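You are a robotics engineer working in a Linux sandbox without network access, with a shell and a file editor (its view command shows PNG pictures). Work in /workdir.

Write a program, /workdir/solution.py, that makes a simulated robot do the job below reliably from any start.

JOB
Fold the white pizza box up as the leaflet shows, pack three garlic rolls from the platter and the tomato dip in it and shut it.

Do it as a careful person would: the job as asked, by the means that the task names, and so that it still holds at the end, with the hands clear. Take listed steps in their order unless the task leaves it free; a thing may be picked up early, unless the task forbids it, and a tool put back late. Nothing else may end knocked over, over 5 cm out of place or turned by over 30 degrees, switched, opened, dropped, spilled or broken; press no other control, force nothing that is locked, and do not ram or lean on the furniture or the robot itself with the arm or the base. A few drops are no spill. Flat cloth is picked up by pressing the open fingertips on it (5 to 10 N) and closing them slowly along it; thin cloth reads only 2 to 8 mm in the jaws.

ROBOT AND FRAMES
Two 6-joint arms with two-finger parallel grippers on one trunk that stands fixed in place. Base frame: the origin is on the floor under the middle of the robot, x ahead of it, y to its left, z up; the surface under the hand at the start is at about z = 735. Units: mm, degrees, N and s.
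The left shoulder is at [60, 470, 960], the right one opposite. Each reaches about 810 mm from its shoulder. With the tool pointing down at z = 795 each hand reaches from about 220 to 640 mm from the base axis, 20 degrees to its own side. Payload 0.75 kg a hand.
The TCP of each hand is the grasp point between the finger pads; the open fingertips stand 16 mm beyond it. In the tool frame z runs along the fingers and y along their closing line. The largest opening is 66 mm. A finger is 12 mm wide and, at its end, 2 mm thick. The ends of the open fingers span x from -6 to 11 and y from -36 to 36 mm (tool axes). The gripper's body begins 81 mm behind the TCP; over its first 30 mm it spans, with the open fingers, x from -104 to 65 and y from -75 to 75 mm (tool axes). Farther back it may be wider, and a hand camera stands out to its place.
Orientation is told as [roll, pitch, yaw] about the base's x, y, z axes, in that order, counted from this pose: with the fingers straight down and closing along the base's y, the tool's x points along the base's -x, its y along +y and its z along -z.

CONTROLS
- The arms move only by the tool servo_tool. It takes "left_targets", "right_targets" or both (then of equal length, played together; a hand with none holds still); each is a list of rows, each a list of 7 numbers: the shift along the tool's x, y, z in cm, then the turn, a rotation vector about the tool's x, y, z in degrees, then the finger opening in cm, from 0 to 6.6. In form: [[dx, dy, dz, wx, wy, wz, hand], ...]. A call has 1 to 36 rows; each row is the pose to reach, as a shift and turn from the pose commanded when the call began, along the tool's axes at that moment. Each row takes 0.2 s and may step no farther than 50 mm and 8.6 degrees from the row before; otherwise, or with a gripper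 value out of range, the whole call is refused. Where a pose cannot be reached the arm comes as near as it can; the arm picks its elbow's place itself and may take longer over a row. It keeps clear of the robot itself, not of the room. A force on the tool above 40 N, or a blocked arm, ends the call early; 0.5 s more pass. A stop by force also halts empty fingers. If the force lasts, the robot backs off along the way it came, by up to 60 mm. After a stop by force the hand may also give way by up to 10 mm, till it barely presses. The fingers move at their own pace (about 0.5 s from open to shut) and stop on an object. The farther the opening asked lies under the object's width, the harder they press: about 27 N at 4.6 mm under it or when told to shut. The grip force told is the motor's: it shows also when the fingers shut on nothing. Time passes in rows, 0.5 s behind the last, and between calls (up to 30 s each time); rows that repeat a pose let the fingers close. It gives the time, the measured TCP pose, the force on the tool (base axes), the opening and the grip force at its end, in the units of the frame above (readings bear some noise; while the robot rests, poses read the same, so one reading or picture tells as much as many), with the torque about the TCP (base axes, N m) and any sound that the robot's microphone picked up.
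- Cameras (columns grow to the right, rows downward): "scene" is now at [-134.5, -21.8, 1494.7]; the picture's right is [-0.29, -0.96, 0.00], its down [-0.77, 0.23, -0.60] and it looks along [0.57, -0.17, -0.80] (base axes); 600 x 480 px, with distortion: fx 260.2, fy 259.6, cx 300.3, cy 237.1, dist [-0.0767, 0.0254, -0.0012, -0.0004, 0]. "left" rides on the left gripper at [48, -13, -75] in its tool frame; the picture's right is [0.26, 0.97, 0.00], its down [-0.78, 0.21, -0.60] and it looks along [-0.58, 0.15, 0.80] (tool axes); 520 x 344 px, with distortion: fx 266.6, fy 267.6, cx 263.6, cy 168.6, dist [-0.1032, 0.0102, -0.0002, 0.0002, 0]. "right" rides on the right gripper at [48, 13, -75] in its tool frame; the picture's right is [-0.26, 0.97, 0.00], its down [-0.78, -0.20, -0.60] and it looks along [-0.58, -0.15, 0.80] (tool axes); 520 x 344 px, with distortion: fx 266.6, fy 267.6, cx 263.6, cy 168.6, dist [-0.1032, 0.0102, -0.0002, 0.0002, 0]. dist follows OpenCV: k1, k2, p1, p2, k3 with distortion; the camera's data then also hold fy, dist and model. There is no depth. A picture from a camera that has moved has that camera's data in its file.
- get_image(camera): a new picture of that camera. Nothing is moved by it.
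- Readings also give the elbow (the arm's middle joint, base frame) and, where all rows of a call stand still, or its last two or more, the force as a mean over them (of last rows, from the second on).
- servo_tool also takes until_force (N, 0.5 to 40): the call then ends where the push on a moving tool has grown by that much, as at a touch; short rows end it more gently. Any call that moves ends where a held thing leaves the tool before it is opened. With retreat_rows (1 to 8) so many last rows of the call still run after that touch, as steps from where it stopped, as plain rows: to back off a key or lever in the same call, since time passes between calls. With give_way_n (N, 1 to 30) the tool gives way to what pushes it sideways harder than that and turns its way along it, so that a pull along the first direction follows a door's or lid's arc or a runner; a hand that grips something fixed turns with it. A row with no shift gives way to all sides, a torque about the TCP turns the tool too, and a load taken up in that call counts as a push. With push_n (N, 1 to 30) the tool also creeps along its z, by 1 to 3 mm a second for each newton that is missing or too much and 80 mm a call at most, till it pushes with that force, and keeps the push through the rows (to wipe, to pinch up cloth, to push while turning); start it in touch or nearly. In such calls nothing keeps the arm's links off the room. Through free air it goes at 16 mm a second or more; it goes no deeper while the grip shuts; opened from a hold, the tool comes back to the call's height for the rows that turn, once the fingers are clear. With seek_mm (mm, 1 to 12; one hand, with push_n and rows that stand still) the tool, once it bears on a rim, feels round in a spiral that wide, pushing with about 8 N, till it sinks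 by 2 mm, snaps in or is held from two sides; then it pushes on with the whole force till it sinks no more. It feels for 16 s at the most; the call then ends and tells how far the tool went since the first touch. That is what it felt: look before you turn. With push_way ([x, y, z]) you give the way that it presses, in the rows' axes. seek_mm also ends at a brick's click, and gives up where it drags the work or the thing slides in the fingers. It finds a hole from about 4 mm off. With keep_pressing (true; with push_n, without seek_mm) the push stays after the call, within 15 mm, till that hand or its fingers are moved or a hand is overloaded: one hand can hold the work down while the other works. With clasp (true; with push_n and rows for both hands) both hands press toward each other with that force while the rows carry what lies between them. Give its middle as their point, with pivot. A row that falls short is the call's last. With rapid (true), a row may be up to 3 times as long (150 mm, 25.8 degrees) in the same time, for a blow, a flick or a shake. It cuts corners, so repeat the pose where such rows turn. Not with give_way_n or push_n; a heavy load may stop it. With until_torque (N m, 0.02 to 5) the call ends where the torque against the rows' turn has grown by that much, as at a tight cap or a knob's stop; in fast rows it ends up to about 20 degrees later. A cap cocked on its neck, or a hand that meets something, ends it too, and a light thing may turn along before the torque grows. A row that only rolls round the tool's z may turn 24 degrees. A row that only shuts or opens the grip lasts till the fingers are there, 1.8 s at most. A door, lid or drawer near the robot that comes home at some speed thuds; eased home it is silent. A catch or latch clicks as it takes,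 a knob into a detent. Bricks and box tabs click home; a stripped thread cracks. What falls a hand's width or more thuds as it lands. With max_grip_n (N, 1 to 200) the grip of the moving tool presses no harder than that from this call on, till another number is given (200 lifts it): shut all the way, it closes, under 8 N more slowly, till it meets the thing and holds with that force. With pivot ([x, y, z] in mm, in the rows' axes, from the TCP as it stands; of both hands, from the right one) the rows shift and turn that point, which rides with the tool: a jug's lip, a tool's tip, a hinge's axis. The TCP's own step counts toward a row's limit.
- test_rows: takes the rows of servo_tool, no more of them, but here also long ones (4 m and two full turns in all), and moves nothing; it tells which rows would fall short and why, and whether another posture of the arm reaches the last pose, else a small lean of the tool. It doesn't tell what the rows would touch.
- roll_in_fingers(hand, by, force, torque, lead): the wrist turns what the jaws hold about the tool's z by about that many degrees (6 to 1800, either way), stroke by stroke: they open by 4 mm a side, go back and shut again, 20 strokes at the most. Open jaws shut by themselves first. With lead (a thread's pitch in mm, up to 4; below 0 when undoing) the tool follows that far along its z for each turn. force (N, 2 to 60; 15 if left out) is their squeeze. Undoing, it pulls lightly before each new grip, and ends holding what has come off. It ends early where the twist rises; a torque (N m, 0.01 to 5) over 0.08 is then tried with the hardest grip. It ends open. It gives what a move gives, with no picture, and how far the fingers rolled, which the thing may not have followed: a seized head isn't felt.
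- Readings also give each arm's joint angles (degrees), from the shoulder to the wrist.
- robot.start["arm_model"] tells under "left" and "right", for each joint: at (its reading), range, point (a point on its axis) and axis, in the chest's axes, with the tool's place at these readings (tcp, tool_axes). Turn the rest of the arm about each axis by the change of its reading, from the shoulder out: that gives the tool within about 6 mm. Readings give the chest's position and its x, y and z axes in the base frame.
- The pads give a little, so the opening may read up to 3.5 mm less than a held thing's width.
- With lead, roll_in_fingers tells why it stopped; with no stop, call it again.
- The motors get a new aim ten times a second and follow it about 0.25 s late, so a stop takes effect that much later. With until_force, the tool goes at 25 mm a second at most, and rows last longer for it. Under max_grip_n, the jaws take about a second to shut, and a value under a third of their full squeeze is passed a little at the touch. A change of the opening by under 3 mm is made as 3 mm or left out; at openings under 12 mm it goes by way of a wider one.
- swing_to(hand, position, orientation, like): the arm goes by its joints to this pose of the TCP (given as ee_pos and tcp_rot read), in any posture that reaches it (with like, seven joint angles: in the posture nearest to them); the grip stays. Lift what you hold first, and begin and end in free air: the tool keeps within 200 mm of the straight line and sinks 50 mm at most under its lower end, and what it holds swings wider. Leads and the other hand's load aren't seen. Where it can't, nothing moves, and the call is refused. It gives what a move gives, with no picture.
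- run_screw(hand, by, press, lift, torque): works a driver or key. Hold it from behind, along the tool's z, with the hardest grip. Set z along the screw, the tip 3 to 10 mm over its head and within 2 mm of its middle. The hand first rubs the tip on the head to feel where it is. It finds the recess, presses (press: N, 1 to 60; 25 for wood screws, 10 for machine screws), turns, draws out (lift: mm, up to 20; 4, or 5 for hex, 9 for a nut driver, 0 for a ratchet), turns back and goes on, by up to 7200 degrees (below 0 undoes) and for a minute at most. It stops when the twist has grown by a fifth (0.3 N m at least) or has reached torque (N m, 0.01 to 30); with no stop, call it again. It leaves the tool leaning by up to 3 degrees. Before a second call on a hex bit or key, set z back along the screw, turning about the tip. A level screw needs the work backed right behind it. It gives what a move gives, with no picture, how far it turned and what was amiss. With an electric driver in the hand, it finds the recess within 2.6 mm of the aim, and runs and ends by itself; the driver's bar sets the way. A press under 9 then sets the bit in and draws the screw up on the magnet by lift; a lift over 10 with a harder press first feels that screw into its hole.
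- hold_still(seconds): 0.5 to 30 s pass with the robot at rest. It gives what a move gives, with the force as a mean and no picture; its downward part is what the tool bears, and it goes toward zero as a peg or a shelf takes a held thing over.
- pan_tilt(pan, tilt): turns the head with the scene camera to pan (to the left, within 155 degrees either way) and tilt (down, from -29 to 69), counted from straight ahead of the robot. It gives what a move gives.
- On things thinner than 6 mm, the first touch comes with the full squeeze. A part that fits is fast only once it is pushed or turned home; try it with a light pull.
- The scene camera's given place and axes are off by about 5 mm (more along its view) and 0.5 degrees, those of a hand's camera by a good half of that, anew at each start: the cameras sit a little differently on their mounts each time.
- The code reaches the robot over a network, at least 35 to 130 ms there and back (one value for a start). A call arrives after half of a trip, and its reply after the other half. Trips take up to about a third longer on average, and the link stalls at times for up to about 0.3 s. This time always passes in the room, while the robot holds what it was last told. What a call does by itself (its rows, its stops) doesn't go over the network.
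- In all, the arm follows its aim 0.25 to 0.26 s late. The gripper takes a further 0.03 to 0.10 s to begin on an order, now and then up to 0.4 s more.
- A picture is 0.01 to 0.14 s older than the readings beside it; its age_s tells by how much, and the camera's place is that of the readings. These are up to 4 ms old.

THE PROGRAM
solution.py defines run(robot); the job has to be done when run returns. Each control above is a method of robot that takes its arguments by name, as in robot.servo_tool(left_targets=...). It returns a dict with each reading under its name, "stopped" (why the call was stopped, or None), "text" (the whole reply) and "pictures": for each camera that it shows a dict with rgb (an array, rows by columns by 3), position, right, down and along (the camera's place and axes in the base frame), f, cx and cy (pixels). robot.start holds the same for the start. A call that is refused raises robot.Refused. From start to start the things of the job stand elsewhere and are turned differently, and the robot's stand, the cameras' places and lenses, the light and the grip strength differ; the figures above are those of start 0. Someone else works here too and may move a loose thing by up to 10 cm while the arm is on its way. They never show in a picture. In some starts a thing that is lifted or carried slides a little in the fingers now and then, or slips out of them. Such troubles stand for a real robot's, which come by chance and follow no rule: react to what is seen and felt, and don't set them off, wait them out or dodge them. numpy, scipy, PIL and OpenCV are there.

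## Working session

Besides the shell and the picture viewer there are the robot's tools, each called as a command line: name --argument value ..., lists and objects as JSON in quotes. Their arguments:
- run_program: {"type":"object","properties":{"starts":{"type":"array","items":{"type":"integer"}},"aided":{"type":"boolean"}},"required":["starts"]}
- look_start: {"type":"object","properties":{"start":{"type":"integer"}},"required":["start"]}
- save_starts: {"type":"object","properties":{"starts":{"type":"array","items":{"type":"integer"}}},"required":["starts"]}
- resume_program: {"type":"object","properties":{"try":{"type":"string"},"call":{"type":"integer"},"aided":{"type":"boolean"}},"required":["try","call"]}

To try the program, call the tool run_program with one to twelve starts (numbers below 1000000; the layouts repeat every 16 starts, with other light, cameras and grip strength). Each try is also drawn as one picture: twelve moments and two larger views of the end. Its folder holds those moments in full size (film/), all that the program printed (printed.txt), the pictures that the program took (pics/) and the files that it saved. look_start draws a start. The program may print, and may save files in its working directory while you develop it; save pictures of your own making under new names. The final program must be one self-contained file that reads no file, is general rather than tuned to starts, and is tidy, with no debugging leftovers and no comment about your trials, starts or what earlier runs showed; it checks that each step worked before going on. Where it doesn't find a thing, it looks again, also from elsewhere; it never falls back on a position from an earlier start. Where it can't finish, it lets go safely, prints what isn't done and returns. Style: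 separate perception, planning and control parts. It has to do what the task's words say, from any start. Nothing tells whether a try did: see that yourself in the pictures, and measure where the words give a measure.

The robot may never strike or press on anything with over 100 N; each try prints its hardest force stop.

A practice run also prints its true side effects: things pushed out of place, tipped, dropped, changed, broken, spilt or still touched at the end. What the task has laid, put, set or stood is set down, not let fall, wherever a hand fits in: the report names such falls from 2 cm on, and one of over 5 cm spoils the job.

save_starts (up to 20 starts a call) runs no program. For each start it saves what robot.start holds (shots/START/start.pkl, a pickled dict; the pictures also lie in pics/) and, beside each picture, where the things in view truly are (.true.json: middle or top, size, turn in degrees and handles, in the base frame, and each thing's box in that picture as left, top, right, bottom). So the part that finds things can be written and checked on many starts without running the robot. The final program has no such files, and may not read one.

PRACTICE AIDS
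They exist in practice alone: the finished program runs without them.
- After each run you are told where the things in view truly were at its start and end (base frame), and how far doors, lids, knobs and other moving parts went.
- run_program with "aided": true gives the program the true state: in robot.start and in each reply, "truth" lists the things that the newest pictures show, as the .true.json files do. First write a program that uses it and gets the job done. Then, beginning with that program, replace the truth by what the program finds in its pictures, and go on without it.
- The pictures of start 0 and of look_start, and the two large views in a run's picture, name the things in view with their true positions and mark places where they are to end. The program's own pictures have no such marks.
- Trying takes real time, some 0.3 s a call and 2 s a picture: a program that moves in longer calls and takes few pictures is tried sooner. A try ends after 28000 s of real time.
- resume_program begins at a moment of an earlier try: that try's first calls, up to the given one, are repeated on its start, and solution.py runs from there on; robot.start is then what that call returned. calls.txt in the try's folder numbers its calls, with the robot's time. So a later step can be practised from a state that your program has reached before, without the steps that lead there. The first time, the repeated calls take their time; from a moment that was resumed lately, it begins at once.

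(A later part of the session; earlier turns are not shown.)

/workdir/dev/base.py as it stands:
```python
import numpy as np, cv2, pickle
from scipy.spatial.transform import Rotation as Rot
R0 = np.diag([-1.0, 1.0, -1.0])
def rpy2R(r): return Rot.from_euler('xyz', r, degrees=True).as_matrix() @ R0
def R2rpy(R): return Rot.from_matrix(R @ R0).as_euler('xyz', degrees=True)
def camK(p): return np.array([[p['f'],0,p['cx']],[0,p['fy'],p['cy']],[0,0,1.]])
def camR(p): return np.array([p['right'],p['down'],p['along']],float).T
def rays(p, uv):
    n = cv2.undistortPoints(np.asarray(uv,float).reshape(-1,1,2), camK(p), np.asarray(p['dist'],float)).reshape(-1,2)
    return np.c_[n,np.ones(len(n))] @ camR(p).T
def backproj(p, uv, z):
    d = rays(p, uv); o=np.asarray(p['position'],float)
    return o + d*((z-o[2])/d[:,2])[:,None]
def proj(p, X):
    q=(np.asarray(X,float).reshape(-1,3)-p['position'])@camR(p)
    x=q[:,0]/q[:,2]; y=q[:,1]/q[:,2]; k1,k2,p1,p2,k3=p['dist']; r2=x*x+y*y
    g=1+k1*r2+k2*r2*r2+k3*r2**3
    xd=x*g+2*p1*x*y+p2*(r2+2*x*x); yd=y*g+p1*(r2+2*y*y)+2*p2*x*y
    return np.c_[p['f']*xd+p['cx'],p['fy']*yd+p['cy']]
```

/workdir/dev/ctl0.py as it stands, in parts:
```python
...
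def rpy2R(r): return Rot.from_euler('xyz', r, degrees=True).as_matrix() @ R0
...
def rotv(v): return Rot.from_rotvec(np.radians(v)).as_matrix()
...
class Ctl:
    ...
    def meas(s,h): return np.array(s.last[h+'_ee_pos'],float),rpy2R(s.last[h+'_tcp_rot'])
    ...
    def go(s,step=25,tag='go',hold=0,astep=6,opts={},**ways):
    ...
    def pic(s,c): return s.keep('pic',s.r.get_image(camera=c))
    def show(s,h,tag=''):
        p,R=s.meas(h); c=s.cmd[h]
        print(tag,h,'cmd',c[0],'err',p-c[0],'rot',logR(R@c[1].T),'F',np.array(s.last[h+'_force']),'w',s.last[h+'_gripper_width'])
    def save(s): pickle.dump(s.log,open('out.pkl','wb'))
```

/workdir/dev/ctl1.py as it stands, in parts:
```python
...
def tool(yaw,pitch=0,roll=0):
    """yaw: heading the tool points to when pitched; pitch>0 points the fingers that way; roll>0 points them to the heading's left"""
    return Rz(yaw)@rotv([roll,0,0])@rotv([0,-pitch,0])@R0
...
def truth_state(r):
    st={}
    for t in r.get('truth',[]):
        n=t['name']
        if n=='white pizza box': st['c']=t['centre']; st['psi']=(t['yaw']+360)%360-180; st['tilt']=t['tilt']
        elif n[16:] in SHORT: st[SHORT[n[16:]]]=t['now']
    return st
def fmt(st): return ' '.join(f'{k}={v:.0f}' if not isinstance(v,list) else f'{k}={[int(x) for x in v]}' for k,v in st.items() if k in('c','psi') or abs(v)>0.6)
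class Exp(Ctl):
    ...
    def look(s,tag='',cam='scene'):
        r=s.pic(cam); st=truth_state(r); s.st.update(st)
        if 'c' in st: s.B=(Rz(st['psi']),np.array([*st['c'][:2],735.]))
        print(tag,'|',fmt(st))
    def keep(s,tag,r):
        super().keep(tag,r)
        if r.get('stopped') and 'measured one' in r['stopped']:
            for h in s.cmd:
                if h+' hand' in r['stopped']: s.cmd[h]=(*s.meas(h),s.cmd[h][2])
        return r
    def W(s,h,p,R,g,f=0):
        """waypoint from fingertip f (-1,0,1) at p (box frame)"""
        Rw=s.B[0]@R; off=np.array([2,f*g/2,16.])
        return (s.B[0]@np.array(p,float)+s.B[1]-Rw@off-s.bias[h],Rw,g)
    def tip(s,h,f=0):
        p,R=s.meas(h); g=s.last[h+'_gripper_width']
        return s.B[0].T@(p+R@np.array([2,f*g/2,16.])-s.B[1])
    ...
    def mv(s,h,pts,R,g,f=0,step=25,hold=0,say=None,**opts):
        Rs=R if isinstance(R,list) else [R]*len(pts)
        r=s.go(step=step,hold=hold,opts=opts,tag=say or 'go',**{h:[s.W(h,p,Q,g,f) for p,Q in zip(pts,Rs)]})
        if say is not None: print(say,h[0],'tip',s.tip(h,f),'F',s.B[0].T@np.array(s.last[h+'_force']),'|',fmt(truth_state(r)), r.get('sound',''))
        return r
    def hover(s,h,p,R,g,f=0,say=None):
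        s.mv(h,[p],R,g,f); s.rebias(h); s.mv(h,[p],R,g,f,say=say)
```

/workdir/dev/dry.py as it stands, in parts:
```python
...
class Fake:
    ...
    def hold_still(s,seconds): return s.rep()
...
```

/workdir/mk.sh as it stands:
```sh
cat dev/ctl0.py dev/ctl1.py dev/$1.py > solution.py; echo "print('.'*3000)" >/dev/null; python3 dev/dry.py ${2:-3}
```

```bash
cd /workdir; d=$(ls -d runs/* | tail -1); cut -c1-160 $d/printed.txt | head -12
```

```text
start | c=[389, 80, 736] psi=21
start | c=[389, 80, 736] psi=21
hover r tip [ -0.5 -44.7  25.1] F [-5.  -2.4  1.9] | c=[389, 80, 736] psi=21 
hold r tip [  6.6 -39.7   3.9] F [-5.8 -3.3 10.2] | c=[393, 85, 736] psi=20 
hover l tip [-149.6   40.9   70.4] F [-0.5 -0.1  1.6] | c=[394, 86, 736] psi=20 
down l tip [-149.5   41.    70.1] F [-0.5 -1.1  1.7] | c=[394, 86, 736] psi=20 
[-140, 45, -3] l tip [-140.3   40.7   68.7] F [-1.6 -1.2  0.6] | c=[394, 86, 736] psi=20 
[-135, 45, -3] l tip [-135.8   40.7   68.3] F [-0.8 -1.1  0.5] | c=[394, 86, 736] psi=20 
[-132, 45, -3] l tip [-133.    41.    67.7] F [-0.5 -1.1  0.5] | c=[394, 86, 736] psi=20 
[-129, 45, -3] l tip [-130.3   41.6   67.1] F [-1.1 -0.6 -1.3] | c=[394, 86, 736] psi=20 
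[-128, 45, 2] l tip [-130.3   43.6   67. ] F [-0.6 -2.3 -2.7] | c=[394, 86, 736] psi=20 
[-127, 45, 8] l tip [-127.5   44.8   71.2] F [-0.1 -1.5 -2.4] | c=[394, 86, 736] psi=20 
```

```bash
cd /workdir; python3 - <<'EOF'
import pickle
L=pickle.load(open('runs/006_start3/out.pkl','rb'))
for i,(t,c,r) in enumerate(L[6:11]):
    print(i,t,[l for l in r['text'].split('\n') if not l.startswith(('right','chest','head','left_','time'))], r.get('left_ee_pos'), r.get('left_joint angles'), r.get('left_elbow'))
import sys; sys.path.insert(0,'dev')
from base import *
p=L[0][2]['pictures']['scene']
for z in (860,880,900): print(z, backproj(p,[[75,227],[560,265]],z))
EOF
```

```text
0 go ["left joints allow a turn about the tool's z of: [210.0, -130.0]"] [253.1, 77.6, 892.6] [77.5, 14.2, 0.0, 113.2, -47.5, 44.7, 36.6] [88.0, 342.1, 1235.9]
1 go ["left hand out of reach, approached as far as the arm can: row 3 (row 3: the arm would meet the robot's body; short by 19.0 mm and 0.0 degrees)", "left joints allow a turn about the tool's z of: [220.0, -120.0]"] [252.7, 75.8, 837.0] [77.6, 21.5, 0.0, 115.4, -56.3, 38.6, 47.7] [94.9, 309.1, 1216.9]
2 hover ["left hand out of reach, approached as far as the arm can: row 1 (row 1: the arm would meet the robot's body; short by 16.0 mm and 0.0 degrees)", "left joints allow a turn about the tool's z of: [220.0, -120.0]"] [252.5, 75.8, 835.4] [77.6, 21.7, 0.0, 115.4, -56.5, 38.5, 47.8] [96.1, 307.0, 1217.1]
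3 down ["left hand out of reach, approached as far as the arm can: row 1 (row 1: the arm would meet the robot's body; short by 5.0 mm and 0.0 degrees)", "left joints allow a turn about the tool's z of: [220.0, -120.0]"] [252.5, 75.9, 835.2] [77.6, 21.8, 0.0, 115.4, -56.5, 38.5, 47.8] [96.1, 307.0, 1217.1]
4 [-140, 45, -3] ["left joints allow a turn about the tool's z of: [220.0, -120.0]"] [261.2, 79.1, 833.7] [76.2, 21.8, 0.0, 115.8, -57.3, 37.4, 47.8] [100.1, 308.1, 1216.0]
860 [[ 165.13777441  599.76350643  860.        ]
 [ 174.33746335 -577.02536948  860.        ]]
880 [[ 155.32397417  580.75138064  880.        ]
 [ 164.22894298 -558.33802783  880.        ]]
900 [[ 145.51017394  561.73925485  900.        ]
 [ 154.12042261 -539.65068619  900.        ]]
```

View /workdir/runs/006_start3/film/04_18s.png

```text
The path /workdir/runs/006_start3/film/04_18s.png does not exist. Please provide a valid path.
```

```bash
cd /workdir; ls runs/006_start3/film runs/006_start3/pics/*.png
```

```text
runs/006_start3/pics/000_left.png
runs/006_start3/pics/000_right.png
runs/006_start3/pics/000_scene.png
runs/006_start3/pics/001_scene.png
runs/006_start3/pics/003_scene.png
runs/006_start3/pics/027_scene.png
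runs/006_start3/pics/028_right.png
runs/006_start3/pics/030_scene.png
runs/006_start3/pics/032_scene.png
runs/006_start3/pics/033_right.png
runs/006_start3/pics/035_scene.png
runs/006_start3/pics/038_scene.png

runs/006_start3/film:
00_0s.png
01_0s.png
02_8s.png
03_14s.png
04_19s.png
05_24s.png
06_30s.png
07_32s.png
08_36s.png
09_38s.png
10_49s.png
11_49s.png
```

```bash
cd /workdir; cat > dev/fitk.py <<'EOF'
import sys; sys.path.insert(0,'dev')
from ctl0 import *; from kin import Kin
np.set_printoptions(precision=3,suppress=True,linewidth=200)
D=[]
for run,st,hands,n in eval(sys.argv[1]):
    d=pickle.load(open(f'shots/{st}/start.pkl','rb')); L=pickle.load(open(f'runs/{run}/out.pkl','rb'))[:n]
    for h in hands:
        K=Kin(d['arm_model'][h]); prev=None
        for tag,cmd,r in L:
            if h+'_ee_pos' not in r or r['stopped']: continue
            if prev is not None and np.allclose(prev,cmd[h][0]): continue
            prev=cmd[h][0]
            q=np.array(r[h+'_joint angles'])[Kin.J]
            q,_=K.ik(np.array(r[h+'_ee_pos']),rpy2R(r[h+'_tcp_rot']),q)
            qc,e=K.ik(cmd[h][0],cmd[h][1],q)
            if e>1: continue
            p,R,J=K.jac(q); _,_,P,A=K.fk(q,True)
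            tau=J.T@np.r_[np.array(r[h+'_force'])/1000,r[h+'_wrist_torque']]
            g=[np.array([A[i]@np.cross(X-P[i],[0,0,-1e-3]) if i<=k else 0 for i in range(6)]) for X,k in ((P[2],1),(P[4],3),(p,5))]
            D.append((np.radians(q-qc),tau,np.array(g)))
dq=np.array([d[0] for d in D]); tau=np.array([d[1] for d in D]); g=np.array([d[2] for d in D])
print(len(D))
for i in range(6):
    A=np.c_[tau[:,i],g[:,:,i]]; x=np.linalg.lstsq(A,dq[:,i],rcond=1e-4)[0]
    print(i,'kp',1/x[0],'grav/kp',x[1:],'res deg',np.degrees(np.std(A@x-dq[:,i])),'sd dq',np.degrees(dq[:,i].std()),'tau sd',tau[:,i].std())
EOF
python3 dev/fitk.py "[('005_start0',0,['left','right'],27),('006_start3',3,['right'],99),('006_start3',3,['left'],7)]"
```

```text
18
0 kp -450.71725158686445 grav/kp [0. 0. 0.] res deg 0.197385423288932 sd dq 0.2056024887736043 tau sd 0.24957977247971327
1 kp 355.84575579683417 grav/kp [-0.002  0.124 -0.103] res deg 0.4627601578399437 sd dq 0.5478944001962005 tau sd 1.0450018741779596
2 kp 134.96790214868923 grav/kp [ 0.     0.099 -0.074] res deg 0.24815600820656464 sd dq 0.34841005213296217 tau sd 0.6246555461169994
3 kp 86.30041765155373 grav/kp [  0.    -50.545   0.139] res deg 0.33946685534896476 sd dq 0.48144035683277964 tau sd 0.14951240494839152
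4 kp 640.5840251035853 grav/kp [0.    0.    0.106] res deg 0.21034460064215169 sd dq 0.2646793193630235 tau sd 0.45866119847301334
5 kp 7.629554038573681 grav/kp [  0.      0.    309.755] res deg 0.3647956514142534 sd dq 0.4284484218853689 tau sd 0.03384698054649529
```

```bash
cd /workdir
python3 - <<'EOF'
s=open('/workdir/dev/ctl1.py').read()
s=s.replace("""        if r.get('stopped') and""","""        for l in r['text'].split('\\n'):
            if 'out of reach' in l: print('   !!',l[:5],l[55:150])
        if r.get('stopped') and""")
open('/workdir/dev/ctl1.py','w').write(s)
EOF
cat > dev/e2.py <<'EOF'
def run(robot):
    c=Exp(robot)
    RH=tool(70,35)
    c.go(left=[(c.meas('left')[0]+[0,200,20],None,None)]); c.look('start')
    c.hover('right',[0,-45,25],RH,0)
    c.mv('right',[[0,-45,-10]],RH,0,step=5,hold=1,say='hold'); c.look()
    RL=tool(-90,20,-10)
    c.mv('left',[[150,45,120]],RL,66,1)
    c.hover('left',[150,45,20],RL,66,1,say='hover')
    c.mv('left',[[150,45,-3]],RL,66,1,step=5,say='down')
    for p in ([140,45,-3],[135,45,-3],[130,45,-3],[125,45,-3],[125,45,4],[124,45,10],[122,45,18],[115,45,26],[105,45,30],[95,45,33],[83,45,35]):
        c.mv('left',[p],RL,66,1,step=3,say=str(p))
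    c.pic('right')
    c.mv('left',[[130,45,50]],RL,66,1,step=8,say='back')
    c.mv('left',[[100,45,35],[65,45,35]],RL,66,1,step=5,say='over'); c.pic('right')
    c.mv('left',[[120,45,40]],RL,66,1,step=8,say='back')
    c.keep('w',robot.hold_still(seconds=10)); c.look('10s')
    c.save()
EOF
sh mk.sh e2 3
```

```text
dry ok 22 calls
```

run_program --starts '[3]' --aided true

```text
start 3: the program ran to its end; ended at 50 s after 28 calls; force stops 0; side effects: pizza box is still touched; picture: runs/007_start3/film.png
truly, at the start (base frame, mm): white pizza box middle [389.0, 80.0, 736.0], turned -159.0 degrees; garlic roll middle [288.0, -295.0, 760.0], turned 174.0 degrees; white pizza box inside top [390.0, 78.0, 738.0], turned -159.0 degrees; garlic roll middle [447.0, -312.0, 760.0], turned -106.0 degrees; garlic roll middle [368.0, -303.0, 760.0], turned -146.0 degrees; tomato dip middle [527.0, -320.0, 760.0], turned -96.0 degrees; white pizza box right back ear middle [326.0, -59.0, 736.0], turned to 0.0 degrees (shut 90.0, open 0.0); white pizza box right side middle [288.0, 41.0, 736.0], turned to -0.0 degrees (shut 90.0, open 0.0); white pizza box back wall middle [428.0, -22.0, 736.0], turned to -0.0 degrees (shut 90.0, open 0.0); white pizza box right lid wing middle [374.0, -156.0, 736.0], turned to 0.0 degrees (shut 90.0, open 0.0); white pizza box right front ear middle [250.0, 142.0, 736.0], turned to -0.0 degrees (shut 90.0, open 0.0); white pizza box lid middle [464.0, -118.0, 736.0], turned to 0.0 degrees (shut 90.0, open 0.0); white pizza box front wall middle [351.0, 181.0, 736.0], turned to -0.0 degrees (shut 90.0, open 0.0); white pizza box wall top middle [341.0, 209.0, 736.0], turned to -0.0 degrees (shut 90.0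, open 0.0); white pizza box left back ear middle [528.0, 17.0, 736.0], turned to 0.0 degrees (shut 90.0, open 0.0); white pizza box left side middle [491.0, 118.0, 736.0], turned to -0.0 degrees (shut 90.0, open 0.0)
truly, at the end (base frame, mm): white pizza box middle [390.0, 88.0, 736.0], turned -157.0 degrees; garlic roll middle [288.0, -295.0, 760.0], turned 174.0 degrees; white pizza box inside top [391.0, 87.0, 738.0], turned -157.0 degrees; garlic roll middle [447.0, -312.0, 760.0], turned -106.0 degrees; garlic roll middle [368.0, -303.0, 760.0], turned -146.0 degrees; tomato dip middle [527.0, -320.0, 760.0], turned -96.0 degrees; white pizza box back wall middle [433.0, -11.0, 737.0], turned to 0.0 degrees (shut 90.0, open 0.0); white pizza box left side middle [490.0, 131.0, 737.0], turned to 0.8 degrees (shut 90.0, open 0.0); white pizza box left front ear middle [447.0, 230.0, 737.0], turned to 0.0 degrees (shut 90.0, open 0.0); white pizza box left back ear middle [532.0, 33.0, 737.0], turned to 0.0 degrees (shut 90.0, open 0.0); white pizza box right side middle [291.0, 46.0, 737.0], turned to 0.0 degrees (shut 90.0, open 0.0); white pizza box front wall middle [347.0, 188.0, 736.0], turned to -0.0 degrees (shut 90.0, open 0.0); white pizza box right back ear middle [334.0, -53.0, 737.0], turned to 0.0 degrees (shut 90.0, open 0.0); white pizza box wall top middle [336.0, 215.0, 736.0], turned to -0.0 degrees (shut 90.0, open 0.0); white pizza box lid middle [474.0, -106.0, 737.0], turned to -0.0 degrees (shut 90.0, open 0.0); white pizza box inner wall middle [324.0, 242.0, 736.0], turned to 0.0 degrees (shut 90.0, open 0.0)
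truly, parts that move: white pizza box right back ear turns from 90 (shut) to 0 (open) degrees: 0 at the start, 0 to 0 on the way, 0 at the end; white pizza box right side turns from 90 (shut) to 0 (open) degrees: -0 at the start, -0 to -0 on the way, 0 at the end; white pizza box back wall turns from 90 (shut) to 0 (open) degrees: -0 at the start, -0 to -0 on the way, 0 at the end; white pizza box right lid wing turns from 90 (shut) to 0 (open) degrees: 0 at the start, 0 to 0 on the way, 0 at the end; white pizza box right front ear turns from 90 (shut) to 0 (open) degrees: -0 at the start, -0 to -0 on the way, -0 at the end; white pizza box lid turns from 90 (shut) to 0 (open) degrees: 0 at the start, 0 to 0 on the way, -0 at the end; white pizza box front wall turns from 90 (shut) to 0 (open) degrees: -0 at the start, -0 to -0 on the way, -0 at the end; white pizza box wall top turns from 90 (shut) to 0 (open) degrees: -0 at the start, -0 to -0 on the way, -0 at the end
start | c=[389, 80, 736] psi=21
hold r tip [  7.9 -39.8   4.1] F [-6.7 -4.3 11.2] | c=[394, 86, 736] psi=20 
 | c=[394, 86, 736] psi=20
hover l tip [148.2  42.6  20.2] F [ 0.2 -0.7  1.5] | c=[394, 87, 736] psi=20 
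down l tip [147.3  43.5   5.3] F [-7.2  9.  16.3] | c=[394, 87, 736] psi=20 
[140, 45, -3] l tip [147.4  43.6   5.5] F [-1.3  3.9 14.5] | c=[394, 87, 736] psi=20 
[135, 45, -3] l tip [147.5  43.4   5.7] F [ 1.3  1.  11.2] | c=[394, 87, 736] psi=20 
[130, 45, -3] l tip [147.3  43.5   5.7] F [ 4.7 -1.  10.4] | c=[394, 87, 736] psi=20 
[125, 45, -3] l tip [146.8  44.1   5.9] F [ 8.6 -4.2  7. ] | c=[395, 87, 736] psi=20 
[125, 45, 4] l tip [142.   45.9   5.7] F [ 6.8 -3.1  4. ] | c=[395, 87, 736] psi=20 
[124, 45, 10] l tip [136.3  47.8   5.8] F [ 6.2 -3.2  1.3] | c=[395, 87, 736] psi=20 
[122, 45, 18] l tip [132.5  52.2   6.5] F [ 6.7 -1.9 -2.8] | c=[392, 88, 736] psi=22 
[115, 45, 26] l tip [113.1  47.2  13.1] F [ 1.2 -2.9 -1.9] | c=[390, 88, 736] psi=23 Sf=1 
[105, 45, 30] l tip [104.6  47.9  17.2] F [ 2.2 -2.5 -1.9] | c=[390, 88, 736] psi=23 Sf=1 
[95, 45, 33] l tip [94.2 47.5 20.3] F [ 2.9 -3.3 -2. ] | c=[390, 88, 736] psi=23 Sf=1 
[83, 45, 35] l tip [83.6 47.7 22.8] F [ 2.7 -3.2 -1.4] | c=[390, 88, 736] psi=23 Sf=1 
back l tip [124.7  45.8  45.4] F [-2.9  3.2  0.9] | c=[390, 88, 736] psi=23 Sf=1 
over l tip [65.1 46.5 23.6] F [ 3.  -2.7 -1.8] | c=[390, 88, 736] psi=23 Sf=1 
back l tip [114.5  46.8  35.6] F [-3.2  3.5  0.8] | c=[390, 88, 736] psi=23 Sf=1 
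10s | c=[390, 88, 736] psi=23 Sf=1
```

```bash
cd /workdir; cat > dev/e3.py <<'EOF'
def run(robot):
    c=Exp(robot)
    RH=tool(70,35)
    c.go(left=[(c.meas('left')[0]+[0,200,20],None,None)]); c.look('start')
    c.hover('right',[10,-20,25],RH,0)
    c.mv('right',[[4,-26,-18]],RH,0,step=5,hold=1,say='hold'); c.look()
    for roll,pitch in ((0,20),(-20,20)):
        RL=tool(-90,pitch,roll)
        c.mv('left',[[150,45,80]],RL,66,1)
        c.hover('left',[146,45,15],RL,66,1,say='hover')
        c.mv('left',[[146,45,5]],RL,66,1,step=3,say='down')
        for z in (3,1):
            c.mv('left',[[146,45,z]],RL,66,1,step=3,say='down')
        for p in ([135,45,4],[127,45,6],[120,45,8],[119,45,12],[118,45,16],[117,45,20],[116,45,24],[114,45,28],[110,45,34],[105,45,40]):
            c.mv('left',[p],RL,66,1,step=3,say=str(p))
        c.pic('right')
        c.mv('left',[[150,45,50]],RL,66,1,step=8,say='back'); c.look()
    c.save()
EOF
sh mk.sh e3 3
```

```text
dry ok 38 calls
```

run_program --starts '[3]' --aided true

```text
start 3: the program ran to its end; ended at 53 s after 44 calls; force stops 0; side effects: pizza box is still touched; picture: runs/008_start3/film.png
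truly, at the start (base frame, mm): white pizza box middle [389.0, 80.0, 736.0], turned -159.0 degrees; garlic roll middle [288.0, -295.0, 760.0], turned 174.0 degrees; white pizza box inside top [390.0, 78.0, 738.0], turned -159.0 degrees; garlic roll middle [447.0, -312.0, 760.0], turned -106.0 degrees; garlic roll middle [368.0, -303.0, 760.0], turned -146.0 degrees; tomato dip middle [527.0, -320.0, 760.0], turned -96.0 degrees; white pizza box right back ear middle [326.0, -59.0, 736.0], turned to 0.0 degrees (shut 90.0, open 0.0); white pizza box right side middle [288.0, 41.0, 736.0], turned to -0.0 degrees (shut 90.0, open 0.0); white pizza box back wall middle [428.0, -22.0, 736.0], turned to -0.0 degrees (shut 90.0, open 0.0); white pizza box right lid wing middle [374.0, -156.0, 736.0], turned to 0.0 degrees (shut 90.0, open 0.0); white pizza box right front ear middle [250.0, 142.0, 736.0], turned to -0.0 degrees (shut 90.0, open 0.0); white pizza box lid middle [464.0, -118.0, 736.0], turned to 0.0 degrees (shut 90.0, open 0.0); white pizza box front wall middle [351.0, 181.0, 736.0], turned to -0.0 degrees (shut 90.0, open 0.0); white pizza box wall top middle [341.0, 209.0, 736.0], turned to -0.0 degrees (shut 90.0, open 0.0); white pizza box left back ear middle [528.0, 17.0, 736.0], turned to 0.0 degrees (shut 90.0, open 0.0); white pizza box left side middle [491.0, 118.0, 736.0], turned to -0.0 degrees (shut 90.0, open 0.0)
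truly, at the end (base frame, mm): white pizza box middle [388.0, 83.0, 736.0], turned -157.0 degrees; garlic roll middle [288.0, -295.0, 760.0], turned 174.0 degrees; white pizza box inside top [389.0, 81.0, 738.0], turned -157.0 degrees; garlic roll middle [447.0, -312.0, 760.0], turned -106.0 degrees; garlic roll middle [368.0, -303.0, 760.0], turned -146.0 degrees; white pizza box left side middle [487.0, 126.0, 737.0], turned to 0.3 degrees (shut 90.0, open 0.0); white pizza box back wall middle [431.0, -17.0, 736.0], turned to 0.0 degrees (shut 90.0, open 0.0); white pizza box left front ear middle [444.0, 224.0, 737.0], turned to 0.0 degrees (shut 90.0, open 0.0); white pizza box right side middle [289.0, 40.0, 737.0], turned to 0.0 degrees (shut 90.0, open 0.0); white pizza box left back ear middle [530.0, 27.0, 737.0], turned to 0.0 degrees (shut 90.0, open 0.0); white pizza box front wall middle [345.0, 182.0, 737.0], turned to 0.0 degrees (shut 90.0, open 0.0); white pizza box right back ear middle [331.0, -59.0, 737.0], turned to 0.0 degrees (shut 90.0, open 0.0); white pizza box wall top middle [333.0, 210.0, 737.0], turned to 0.0 degrees (shut 90.0, open 0.0); white pizza box right front ear middle [246.0, 139.0, 737.0], turned to 0.0 degrees (shut 90.0, open 0.0); white pizza box lid middle [472.0, -111.0, 736.0], turned to -0.0 degrees (shut 90.0, open 0.0); white pizza box inner wall middle [321.0, 237.0, 737.0], turned to -0.0 degrees (shut 90.0, open 0.0)
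truly, parts that move: white pizza box right back ear turns from 90 (shut) to 0 (open) degrees: 0 at the start, 0 to 0 on the way, 0 at the end; white pizza box right side turns from 90 (shut) to 0 (open) degrees: -0 at the start, -0 to -0 on the way, 0 at the end; white pizza box back wall turns from 90 (shut) to 0 (open) degrees: -0 at the start, -0 to -0 on the way, 0 at the end; white pizza box right lid wing turns from 90 (shut) to 0 (open) degrees: 0 at the start, 0 to 0 on the way, 0 at the end; white pizza box right front ear turns from 90 (shut) to 0 (open) degrees: -0 at the start, -0 to -0 on the way, 0 at the end; white pizza box lid turns from 90 (shut) to 0 (open) degrees: 0 at the start, 0 to 0 on the way, -0 at the end; white pizza box front wall turns from 90 (shut) to 0 (open) degrees: -0 at the start, -0 to -0 on the way, 0 at the end; white pizza box wall top turns from 90 (shut) to 0 (open) degrees: -0 at the start, -0 to -0 on the way, 0 at the end
.3] | c=[392, 83, 736] psi=21 
down l tip [144.8  43.5   8. ] F [-1.1  3.2  8.7] | c=[392, 83, 736] psi=21 
down l tip [144.8  43.6   7.8] F [-2.1  6.5 12.1] | c=[392, 83, 736] psi=21 
down l tip [144.9  43.5   7.7] F [-3.9  8.3 15.4] | c=[392, 83, 736] psi=21 
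[135, 45, 4] l tip [145.   44.1   8.7] F [2.7 1.1 9.3] | c=[392, 83, 736] psi=21 
[127, 45, 6] l tip [143.4  45.4   9.4] F [ 6.3 -1.5  4.7] | c=[392, 83, 736] psi=21 
[120, 45, 8] l tip [134.3  46.3   9.6] F [ 6.2 -1.8  4.2] | c=[392, 83, 736] psi=21 
[119, 45, 12] l tip [128.3  46.2   9.4] F [ 5.3 -2.5  2.6] | c=[392, 83, 736] psi=21 
[118, 45, 16] l tip [122.9  46.1   8.7] F [ 3.7 -2.1  0.3] | c=[392, 83, 736] psi=21 
[117, 45, 20] l tip [117.7  46.9   8.7] F [ 3.3 -1.3 -0.7] | c=[392, 83, 736] psi=21 
[116, 45, 24] l tip [113.   46.5  10.7] F [ 2.1 -1.5 -1.9] | c=[392, 83, 736] psi=21 
[114, 45, 28] l tip [112.   46.5  16.1] F [ 2.4 -3.  -2.1] | c=[392, 83, 736] psi=21 
[110, 45, 34] l tip [108.3  46.1  21.2] F [ 2.3 -2.8 -2.9] | c=[392, 83, 736] psi=21 
[105, 45, 40] l tip [103.   46.8  27.7] F [ 2.3 -3.2 -2.2] | c=[392, 83, 736] psi=21 
back l tip [141.8  46.7  44.3] F [-2.6  3.3  0.6] | c=[392, 83, 736] psi=21 
 | c=[392, 83, 736] psi=21
hover l tip [144.4  43.9  13.6] F [ 0.1 -1.   0.5] | c=[392, 83, 736] psi=21 
down l tip [143.9  44.5   5.4] F [-1.4  2.6  5.5] | c=[392, 83, 736] psi=21 
down l tip [144.   44.5   5.4] F [-1.7  3.4  7.2] | c=[392, 83, 736] psi=21 
down l tip [144.   44.5   5.4] F [-3.6  6.4 10.5] | c=[392, 83, 736] psi=21 
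[135, 45, 4] l tip [144.1  44.5   5.5] F [ 4.7 -1.5  7.2] | c=[392, 83, 736] psi=21 
[127, 45, 6] l tip [141.   46.2   6. ] F [ 6.5 -4.8  3.6] | c=[392, 83, 736] psi=21 
[120, 45, 8] l tip [135.9  48.3   5.9] F [ 8.6 -4.2  2. ] | c=[392, 83, 736] psi=21 
[119, 45, 12] l tip [134.2  50.2   6. ] F [ 9.2 -4.3 -0.9] | c=[391, 83, 736] psi=21 
[118, 45, 16] l tip [131.6  53.3   6. ] F [ 8.  -2.1 -2.7] | c=[389, 83, 736] psi=22 
[117, 45, 20] l tip [131.3  53.7   7.5] F [ 7.7 -1.4 -3.1] | c=[389, 83, 736] psi=23 Sf=2 
[116, 45, 24] l tip [130.2  55.   10.6] F [ 7.8 -2.9 -3.3] | c=[388, 83, 736] psi=23 Sf=5 
[114, 45, 28] l tip [109.5  46.9  13.8] F [ 2.5 -3.6 -1.5] | c=[388, 83, 736] psi=23 
[110, 45, 34] l tip [107.9  47.4  20.2] F [ 3.1 -3.  -1.2] | c=[388, 83, 736] psi=23 
[105, 45, 40] l tip [103.9  47.5  26.7] F [ 2.4 -2.2 -3.1] | c=[388, 83, 736] psi=23 
back l tip [143.5  45.1  45.1] F [-3.6  2.6  0.8] | c=[388, 83, 736] psi=23 
 | c=[388, 83, 736] psi=23
```

```bash
cd /workdir; cat > dev/e3.py <<'EOF'
def run(robot):
    c=Exp(robot)
    RH=tool(70,35)
    c.go(left=[(c.meas('left')[0]+[0,200,20],None,None)]); c.look('start')
    # pinch
    RL=tool(-90,20,-3)
    c.mv('left',[[139,30,80]],RL,66,1)
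    c.hover('left',[139,30,15],RL,66,1,say='hover')
    c.mv('left',[[139,30,-4]],RL,66,1,step=5,say='down')
    r=c.go(left=[(None,None,50)],hold=6,opts=dict(max_grip_n=8)); c.show('left'); print(r['left_grip_force']); c.pic('left')
    for a in (3,6,10,15,20,25,30,40):
        R=rotv([0,-a,0])@RL
        w=c.W('left',[139-64,30,-1],R,62,-1); r=c.go(left=[(w[0],w[1],50)]); print(a,c.tip('left',1),c.tip('left',-1),c.B[0].T@r['left_force'],r['left_wrist_torque'],r['left_gripper_width'],r['left_grip_force'],fmt(truth_state(r)))
    c.pic('left')
    r=c.go(left=[(None,None,66)],hold=3); print(fmt(truth_state(r)))
    c.save()
EOF
sh mk.sh e3 3
```

```text
dry ok 15 calls
```

run_program --starts '[3]' --aided true

```text
start 3: the program ran to its end; ended at 21 s after 18 calls; force stops 0; side effects: pizza box is still touched; pizza box left side is still touched; picture: runs/009_start3/film.png
truly, at the start (base frame, mm): white pizza box middle [389.0, 80.0, 736.0], turned -159.0 degrees; garlic roll middle [288.0, -295.0, 760.0], turned 174.0 degrees; white pizza box inside top [390.0, 78.0, 738.0], turned -159.0 degrees; garlic roll middle [447.0, -312.0, 760.0], turned -106.0 degrees; garlic roll middle [368.0, -303.0, 760.0], turned -146.0 degrees; tomato dip middle [527.0, -320.0, 760.0], turned -96.0 degrees; white pizza box right back ear middle [326.0, -59.0, 736.0], turned to 0.0 degrees (shut 90.0, open 0.0); white pizza box right side middle [288.0, 41.0, 736.0], turned to -0.0 degrees (shut 90.0, open 0.0); white pizza box back wall middle [428.0, -22.0, 736.0], turned to -0.0 degrees (shut 90.0, open 0.0); white pizza box right lid wing middle [374.0, -156.0, 736.0], turned to 0.0 degrees (shut 90.0, open 0.0); white pizza box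 right front ear middle [250.0, 142.0, 736.0], turned to -0.0 degrees (shut 90.0, open 0.0); white pizza box lid middle [464.0, -118.0, 736.0], turned to 0.0 degrees (shut 90.0, open 0.0); white pizza box front wall middle [351.0, 181.0, 736.0], turned to -0.0 degrees (shut 90.0, open 0.0); white pizza box wall top middle [341.0, 209.0, 736.0], turned to -0.0 degrees (shut 90.0, open 0.0); white pizza box left back ear middle [528.0, 17.0, 736.0], turned to 0.0 degrees (shut 90.0, open 0.0); white pizza box left side middle [491.0, 118.0, 736.0], turned to -0.0 degrees (shut 90.0, open 0.0)
truly, at the end (base frame, mm): white pizza box middle [393.0, 79.0, 737.0], turned -160.0 degrees; garlic roll middle [288.0, -295.0, 760.0], turned 174.0 degrees; white pizza box inside top [394.0, 77.0, 738.0], turned -160.0 degrees; garlic roll middle [447.0, -312.0, 760.0], turned -106.0 degrees; garlic roll middle [368.0, -303.0, 760.0], turned -146.0 degrees; tomato dip middle [527.0, -320.0, 760.0], turned -96.0 degrees; white pizza box left side middle [495.0, 116.0, 737.0], turned to 0.0 degrees (shut 90.0, open 0.0); white pizza box left front ear middle [458.0, 217.0, 737.0], turned to 0.0 degrees (shut 90.0, open 0.0); white pizza box front wall middle [356.0, 181.0, 737.0], turned to 0.0 degrees (shut 90.0, open 0.0); white pizza box left back ear middle [531.0, 15.0, 737.0], turned to 0.0 degrees (shut 90.0, open 0.0); white pizza box wall top middle [346.0, 209.0, 737.0], turned to 0.0 degrees (shut 90.0, open 0.0); white pizza box inner wall middle [335.0, 236.0, 737.0], turned to -0.0 degrees (shut 90.0, open 0.0); white pizza box back wall middle [430.0, -23.0, 737.0], turned to 0.0 degrees (shut 90.0, open 0.0); white pizza box right side middle [291.0, 42.0, 737.0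], turned to -0.0 degrees (shut 90.0, open 0.0); white pizza box right front ear middle [255.0, 143.0, 737.0], turned to 0.0 degrees (shut 90.0, open 0.0); white pizza box left lid wing middle [558.0, -89.0, 737.0], turned to 0.0 degrees (shut 90.0, open 0.0)
truly, parts that move: white pizza box right back ear turns from 90 (shut) to 0 (open) degrees: 0 at the start, 0 to 0 on the way, 0 at the end; white pizza box right side turns from 90 (shut) to 0 (open) degrees: -0 at the start, -0 to -0 on the way, -0 at the end; white pizza box back wall turns from 90 (shut) to 0 (open) degrees: -0 at the start, -0 to -0 on the way, 0 at the end; white pizza box right lid wing turns from 90 (shut) to 0 (open) degrees: 0 at the start, 0 to 0 on the way, 0 at the end; white pizza box right front ear turns from 90 (shut) to 0 (open) degrees: -0 at the start, -0 to -0 on the way, 0 at the end; white pizza box lid turns from 90 (shut) to 0 (open) degrees: 0 at the start, 0 to 0 on the way, 0 at the end; white pizza box front wall turns from 90 (shut) to 0 (open) degrees: -0 at the start, -0 to -0 on the way, 0 at the end; white pizza box wall top turns from 90 (shut) to 0 (open) degrees: -0 at the start, -0 to -0 on the way, 0 at the end
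start | c=[389, 80, 736] psi=21
hover l tip [137.3  27.2  15.1] F [ 0.2 -0.6  1. ] | c=[389, 80, 736] psi=21 
down l tip [136.9  27.7   5.7] F [-6.  11.3 19.1] | c=[389, 80, 736] psi=21 
 left cmd [476.6 154.1 742. ] err [ 5.8 -4.5 15.9] rot [-1.9 -0.6  0.8] F [-3.8  4.9 14.8] w 51.1
1.7
3 [137.1  26.8   7.9] [85.9 26.4  8.5] [-1.6  3.9 15.5] [-0.01, 0.61, -0.18] 51.2 2.3 c=[391, 80, 737] psi=20
6 [137.2  25.7  11. ] [86.3 25.2  8.7] [-1.4  2.9 16. ] [-0.02, 0.57, -0.17] 51.0 1.3 c=[392, 79, 737] psi=20
10 [136.5  25.6  14.8] [86.1 25.1  8.8] [-0.8  3.2 15.4] [0.03, 0.55, -0.07] 50.7 0.5 c=[392, 79, 737] psi=20
15 [134.5  25.5  19.2] [85.  24.7  8.9] [-2.3  3.4 15.3] [0.08, 0.52, -0.03] 50.5 0.3 c=[392, 79, 737] psi=20
20 [132.   24.9  23.6] [83.9 24.1  8.8] [-2.6  3.6 15.3] [0.07, 0.46, -0.04] 50.4 0.0 c=[392, 79, 737] psi=20
25 [128.6  24.7  27.1] [81.9 23.7  8.4] [-2.2  1.4 12.3] [0.09, 0.35, -0.03] 50.3 0.0 c=[393, 79, 737] psi=20
30 [125.2  24.2  30.3] [80.2 23.5  7.7] [-0.4 -0.8  4.7] [-0.05, 0.09, 0.0] 50.4 0.0 c=[393, 79, 736] psi=20
40 [119.9  26.   35.8] [79.2 25.4  5.8] [-0.4 -0.4  4.4] [0.01, 0.07, -0.04] 50.5 0.1 c=[393, 79, 737] psi=20
c=[393, 79, 737] psi=20
```

```bash
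cd /workdir; cat > dev/e3.py <<'EOF'
def run(robot):
    c=Exp(robot)
    RH=tool(70,35)
    c.go(left=[(c.meas('left')[0]+[0,200,20],None,None)]); c.look('start')
    c.hover('right',[10,-5,25],RH,0)
    c.mv('right',[[0,-14,-24]],RH,0,step=5,hold=1,say='hold'); c.look()
    for roll,pitch,pre in ((-10,20,114),(-30,25,114),(-45,25,114)):
        RL=tool(-90,pitch,roll)
        Y=45 if roll>-40 else 70
        c.mv('left',[[150,Y,80]],RL,66,1)
        c.hover('left',[145,Y,15],RL,66,1)
        c.mv('left',[[145,Y,2]],RL,66,1,step=4,say='down')
        c.mv('left',[[130,Y,4],[pre,Y,8]],RL,66,1,step=5,say='in')
        c.mv('left',[[pre-3,Y,30]],RL,66,1,step=12,say='up')
        c.mv('left',[[pre-10,Y,42]],RL,66,1,step=12,say='up')
        c.pic('right')
        c.mv('left',[[150,Y,50]],RL,66,1,step=8,say='back'); c.look()
    c.save()
EOF
sh mk.sh e3 3
```

```text
dry ok 28 calls
```

run_program --starts '[3]' --aided true

```text
start 3: the program ran to its end; ended at 47 s after 36 calls; force stops 0; side effects: pizza box is still touched; picture: runs/010_start3/film.png
truly, at the start (base frame, mm): white pizza box middle [389.0, 80.0, 736.0], turned -159.0 degrees; garlic roll middle [288.0, -295.0, 760.0], turned 174.0 degrees; white pizza box inside top [390.0, 78.0, 738.0], turned -159.0 degrees; garlic roll middle [447.0, -312.0, 760.0], turned -106.0 degrees; garlic roll middle [368.0, -303.0, 760.0], turned -146.0 degrees; tomato dip middle [527.0, -320.0, 760.0], turned -96.0 degrees; white pizza box right back ear middle [326.0, -59.0, 736.0], turned to 0.0 degrees (shut 90.0, open 0.0); white pizza box right side middle [288.0, 41.0, 736.0], turned to -0.0 degrees (shut 90.0, open 0.0); white pizza box back wall middle [428.0, -22.0, 736.0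], turned to -0.0 degrees (shut 90.0, open 0.0); white pizza box right lid wing middle [374.0, -156.0, 736.0], turned to 0.0 degrees (shut 90.0, open 0.0); white pizza box right front ear middle [250.0, 142.0, 736.0], turned to -0.0 degrees (shut 90.0, open 0.0); white pizza box lid middle [464.0, -118.0, 736.0], turned to 0.0 degrees (shut 90.0, open 0.0); white pizza box front wall middle [351.0, 181.0, 736.0], turned to -0.0 degrees (shut 90.0, open 0.0); white pizza box wall top middle [341.0, 209.0, 736.0], turned to -0.0 degrees (shut 90.0, open 0.0); white pizza box left back ear middle [528.0, 17.0, 736.0], turned to 0.0 degrees (shut 90.0, open 0.0); white pizza box left side middle [491.0, 118.0, 736.0], turned to -0.0 degrees (shut 90.0, open 0.0)
truly, at the end (base frame, mm): white pizza box middle [383.0, 82.0, 736.0], turned -153.0 degrees; garlic roll middle [288.0, -295.0, 760.0], turned 174.0 degrees; white pizza box inside top [384.0, 81.0, 738.0], turned -153.0 degrees; garlic roll middle [447.0, -312.0, 760.0], turned -106.0 degrees; garlic roll middle [368.0, -303.0, 760.0], turned -146.0 degrees; white pizza box left front ear middle [431.0, 227.0, 737.0], turned to 1.3 degrees (shut 90.0, open 0.0); white pizza box back wall middle [432.0, -14.0, 737.0], turned to 0.0 degrees (shut 90.0, open 0.0); white pizza box left side middle [480.0, 131.0, 737.0], turned to 0.7 degrees (shut 90.0, open 0.0); white pizza box right side middle [287.0, 33.0, 737.0], turned to 0.0 degrees (shut 90.0, open 0.0); white pizza box front wall middle [334.0, 179.0, 737.0], turned to 0.0 degrees (shut 90.0, open 0.0); white pizza box left back ear middle [528.0, 35.0, 737.0], turned to 0.1 degrees (shut 90.0, open 0.0); white pizza box right back ear middle [335.0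, -62.0, 737.0], turned to 0.0 degrees (shut 90.0, open 0.0); white pizza box wall top middle [321.0, 206.0, 737.0], turned to 0.0 degrees (shut 90.0, open 0.0); white pizza box right front ear middle [238.0, 129.0, 737.0], turned to 0.0 degrees (shut 90.0, open 0.0); white pizza box inner wall middle [307.0, 232.0, 737.0], turned to -0.0 degrees (shut 90.0, open 0.0); white pizza box lid middle [478.0, -106.0, 737.0], turned to -0.0 degrees (shut 90.0, open 0.0)
truly, parts that move: white pizza box right back ear turns from 90 (shut) to 0 (open) degrees: 0 at the start, 0 to 0 on the way, 0 at the end; white pizza box right side turns from 90 (shut) to 0 (open) degrees: -0 at the start, -0 to -0 on the way, 0 at the end; white pizza box back wall turns from 90 (shut) to 0 (open) degrees: -0 at the start, -0 to -0 on the way, 0 at the end; white pizza box right lid wing turns from 90 (shut) to 0 (open) degrees: 0 at the start, 0 to 0 on the way, 0 at the end; white pizza box right front ear turns from 90 (shut) to 0 (open) degrees: -0 at the start, -0 to -0 on the way, 0 at the end; white pizza box lid turns from 90 (shut) to 0 (open) degrees: 0 at the start, 0 to 0 on the way, -0 at the end; white pizza box front wall turns from 90 (shut) to 0 (open) degrees: -0 at the start, -0 to -0 on the way, 0 at the end; white pizza box wall top turns from 90 (shut) to 0 (open) degrees: -0 at the start, -0 to -0 on the way, 0 at the end
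start | c=[389, 80, 736] psi=21
hold r tip [12.3 -2.3  3.8] F [-1.7 -2.  15.9] | c=[391, 83, 736] psi=20 
 | c=[391, 83, 736] psi=20
down l tip [143.8  44.5   5.4] F [-3.3  5.  10.2] | c=[391, 83, 736] psi=21 
in l tip [133.7  49.1   6. ] F [10.3 -4.6  0.7] | c=[391, 83, 736] psi=21 
up l tip [108.7  45.7  17.2] F [ 3.1 -3.6 -0.9] | c=[387, 83, 736] psi=23 
up l tip [101.9  46.2  28.7] F [ 2.2 -2.3 -1.9] | c=[387, 83, 736] psi=23 
back l tip [142.6  45.4  44.6] F [-2.   2.4  0.6] | c=[387, 83, 736] psi=23 
 | c=[387, 83, 736] psi=23
down l tip [143.6  44.7   6.1] F [-1.5  3.9  7.5] | c=[387, 83, 736] psi=23 
in l tip [135.2  50.6   6.3] F [10.4 -4.9  0.5] | c=[386, 83, 736] psi=24 
up l tip [105.1  45.9  17.2] F [ 3.  -2.4 -2.4] | c=[384, 83, 736] psi=26 Sf=1 
up l tip [101.4  47.6  28.8] F [ 2.2 -2.5 -2.4] | c=[384, 83, 736] psi=26 Sf=1 
back l tip [142.4  46.8  45.2] F [-3.3  3.7  0.3] | c=[384, 83, 736] psi=26 Sf=1 
 | c=[384, 83, 736] psi=26 Sf=1
down l tip [142.3  70.4   4.8] F [-4.4  7.2  9.4] | c=[384, 83, 736] psi=26 Sf=1 
in l tip [136.7  74.9   5.5] F [11.8 -2.1  1.5] | c=[384, 83, 736] psi=26 Sf=1 
up l tip [108.8  69.   18.1] F [ 3.  -2.3 -2. ] | c=[383, 82, 736] psi=27 Eff=1 Sf=1 
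up l tip [104.8  70.5  30.3] F [ 2.4 -2.2 -1.7] | c=[383, 82, 736] psi=27 Eff=1 Sf=1 
back l tip [145.5  67.4  46. ] F [-2.8  3.4  1.9] | c=[383, 82, 736] psi=27 Eff=1 Sf=1 
 | c=[383, 82, 736] psi=27 Eff=1 Sf=1
```

```bash
cd /workdir; sed -i "s/f'{k}={v:.0f}'/f'{k}={v:.1f}'/" dev/ctl1.py; cat > dev/e3.py <<'EOF'
def run(robot):
    c=Exp(robot)
    c.go(left=[(c.meas('left')[0]+[0,200,20],None,None)]); c.look('start')
    def rep(tag,r): print(tag,c.tip('left',1),c.tip('left',-1),'F',c.B[0].T@r['left_force'],'T',(c.B[0].T@r['left_wrist_torque']*100).round(),r['left_gripper_width'],r['left_grip_force'],fmt(truth_state(r)))
    RL=tool(-90,0,-1)
    c.mv('left',[[141,30,80]],RL,66,1)
    c.hover('left',[141,30,15],RL,66,1)
    rep('down',c.mv('left',[[141,30,-6]],RL,66,1,step=5))
    roll=-1
    for i in range(6):
        T=(c.B[0].T@c.last['left_wrist_torque'])[1]
        if T<0.25: break
        roll-=1; w=c.W('left',[108,30,-6],tool(-90,0,roll),66,0)
        rep(roll,c.go(left=[w]))
    RL=tool(-90,0,roll)
    r=c.go(left=[(None,None,45)],hold=6,opts=dict(max_grip_n=12)); rep('shut',r); c.pic('left')
    g=r['left_gripper_width']
    for a in (3,6,10,15,20,25,30,40):
        R=rotv([0,-a,0])@RL
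        w=c.W('left',[108-g/2,30,-5],R,g,-1); r=c.go(left=[(w[0],w[1],45)]); rep(a,r)
    c.pic('left')
    r=c.go(left=[(None,None,66)],hold=3); print(fmt(truth_state(r)))
    c.save()
EOF
sh mk.sh e3 3
```

```text
dry ok 15 calls
```

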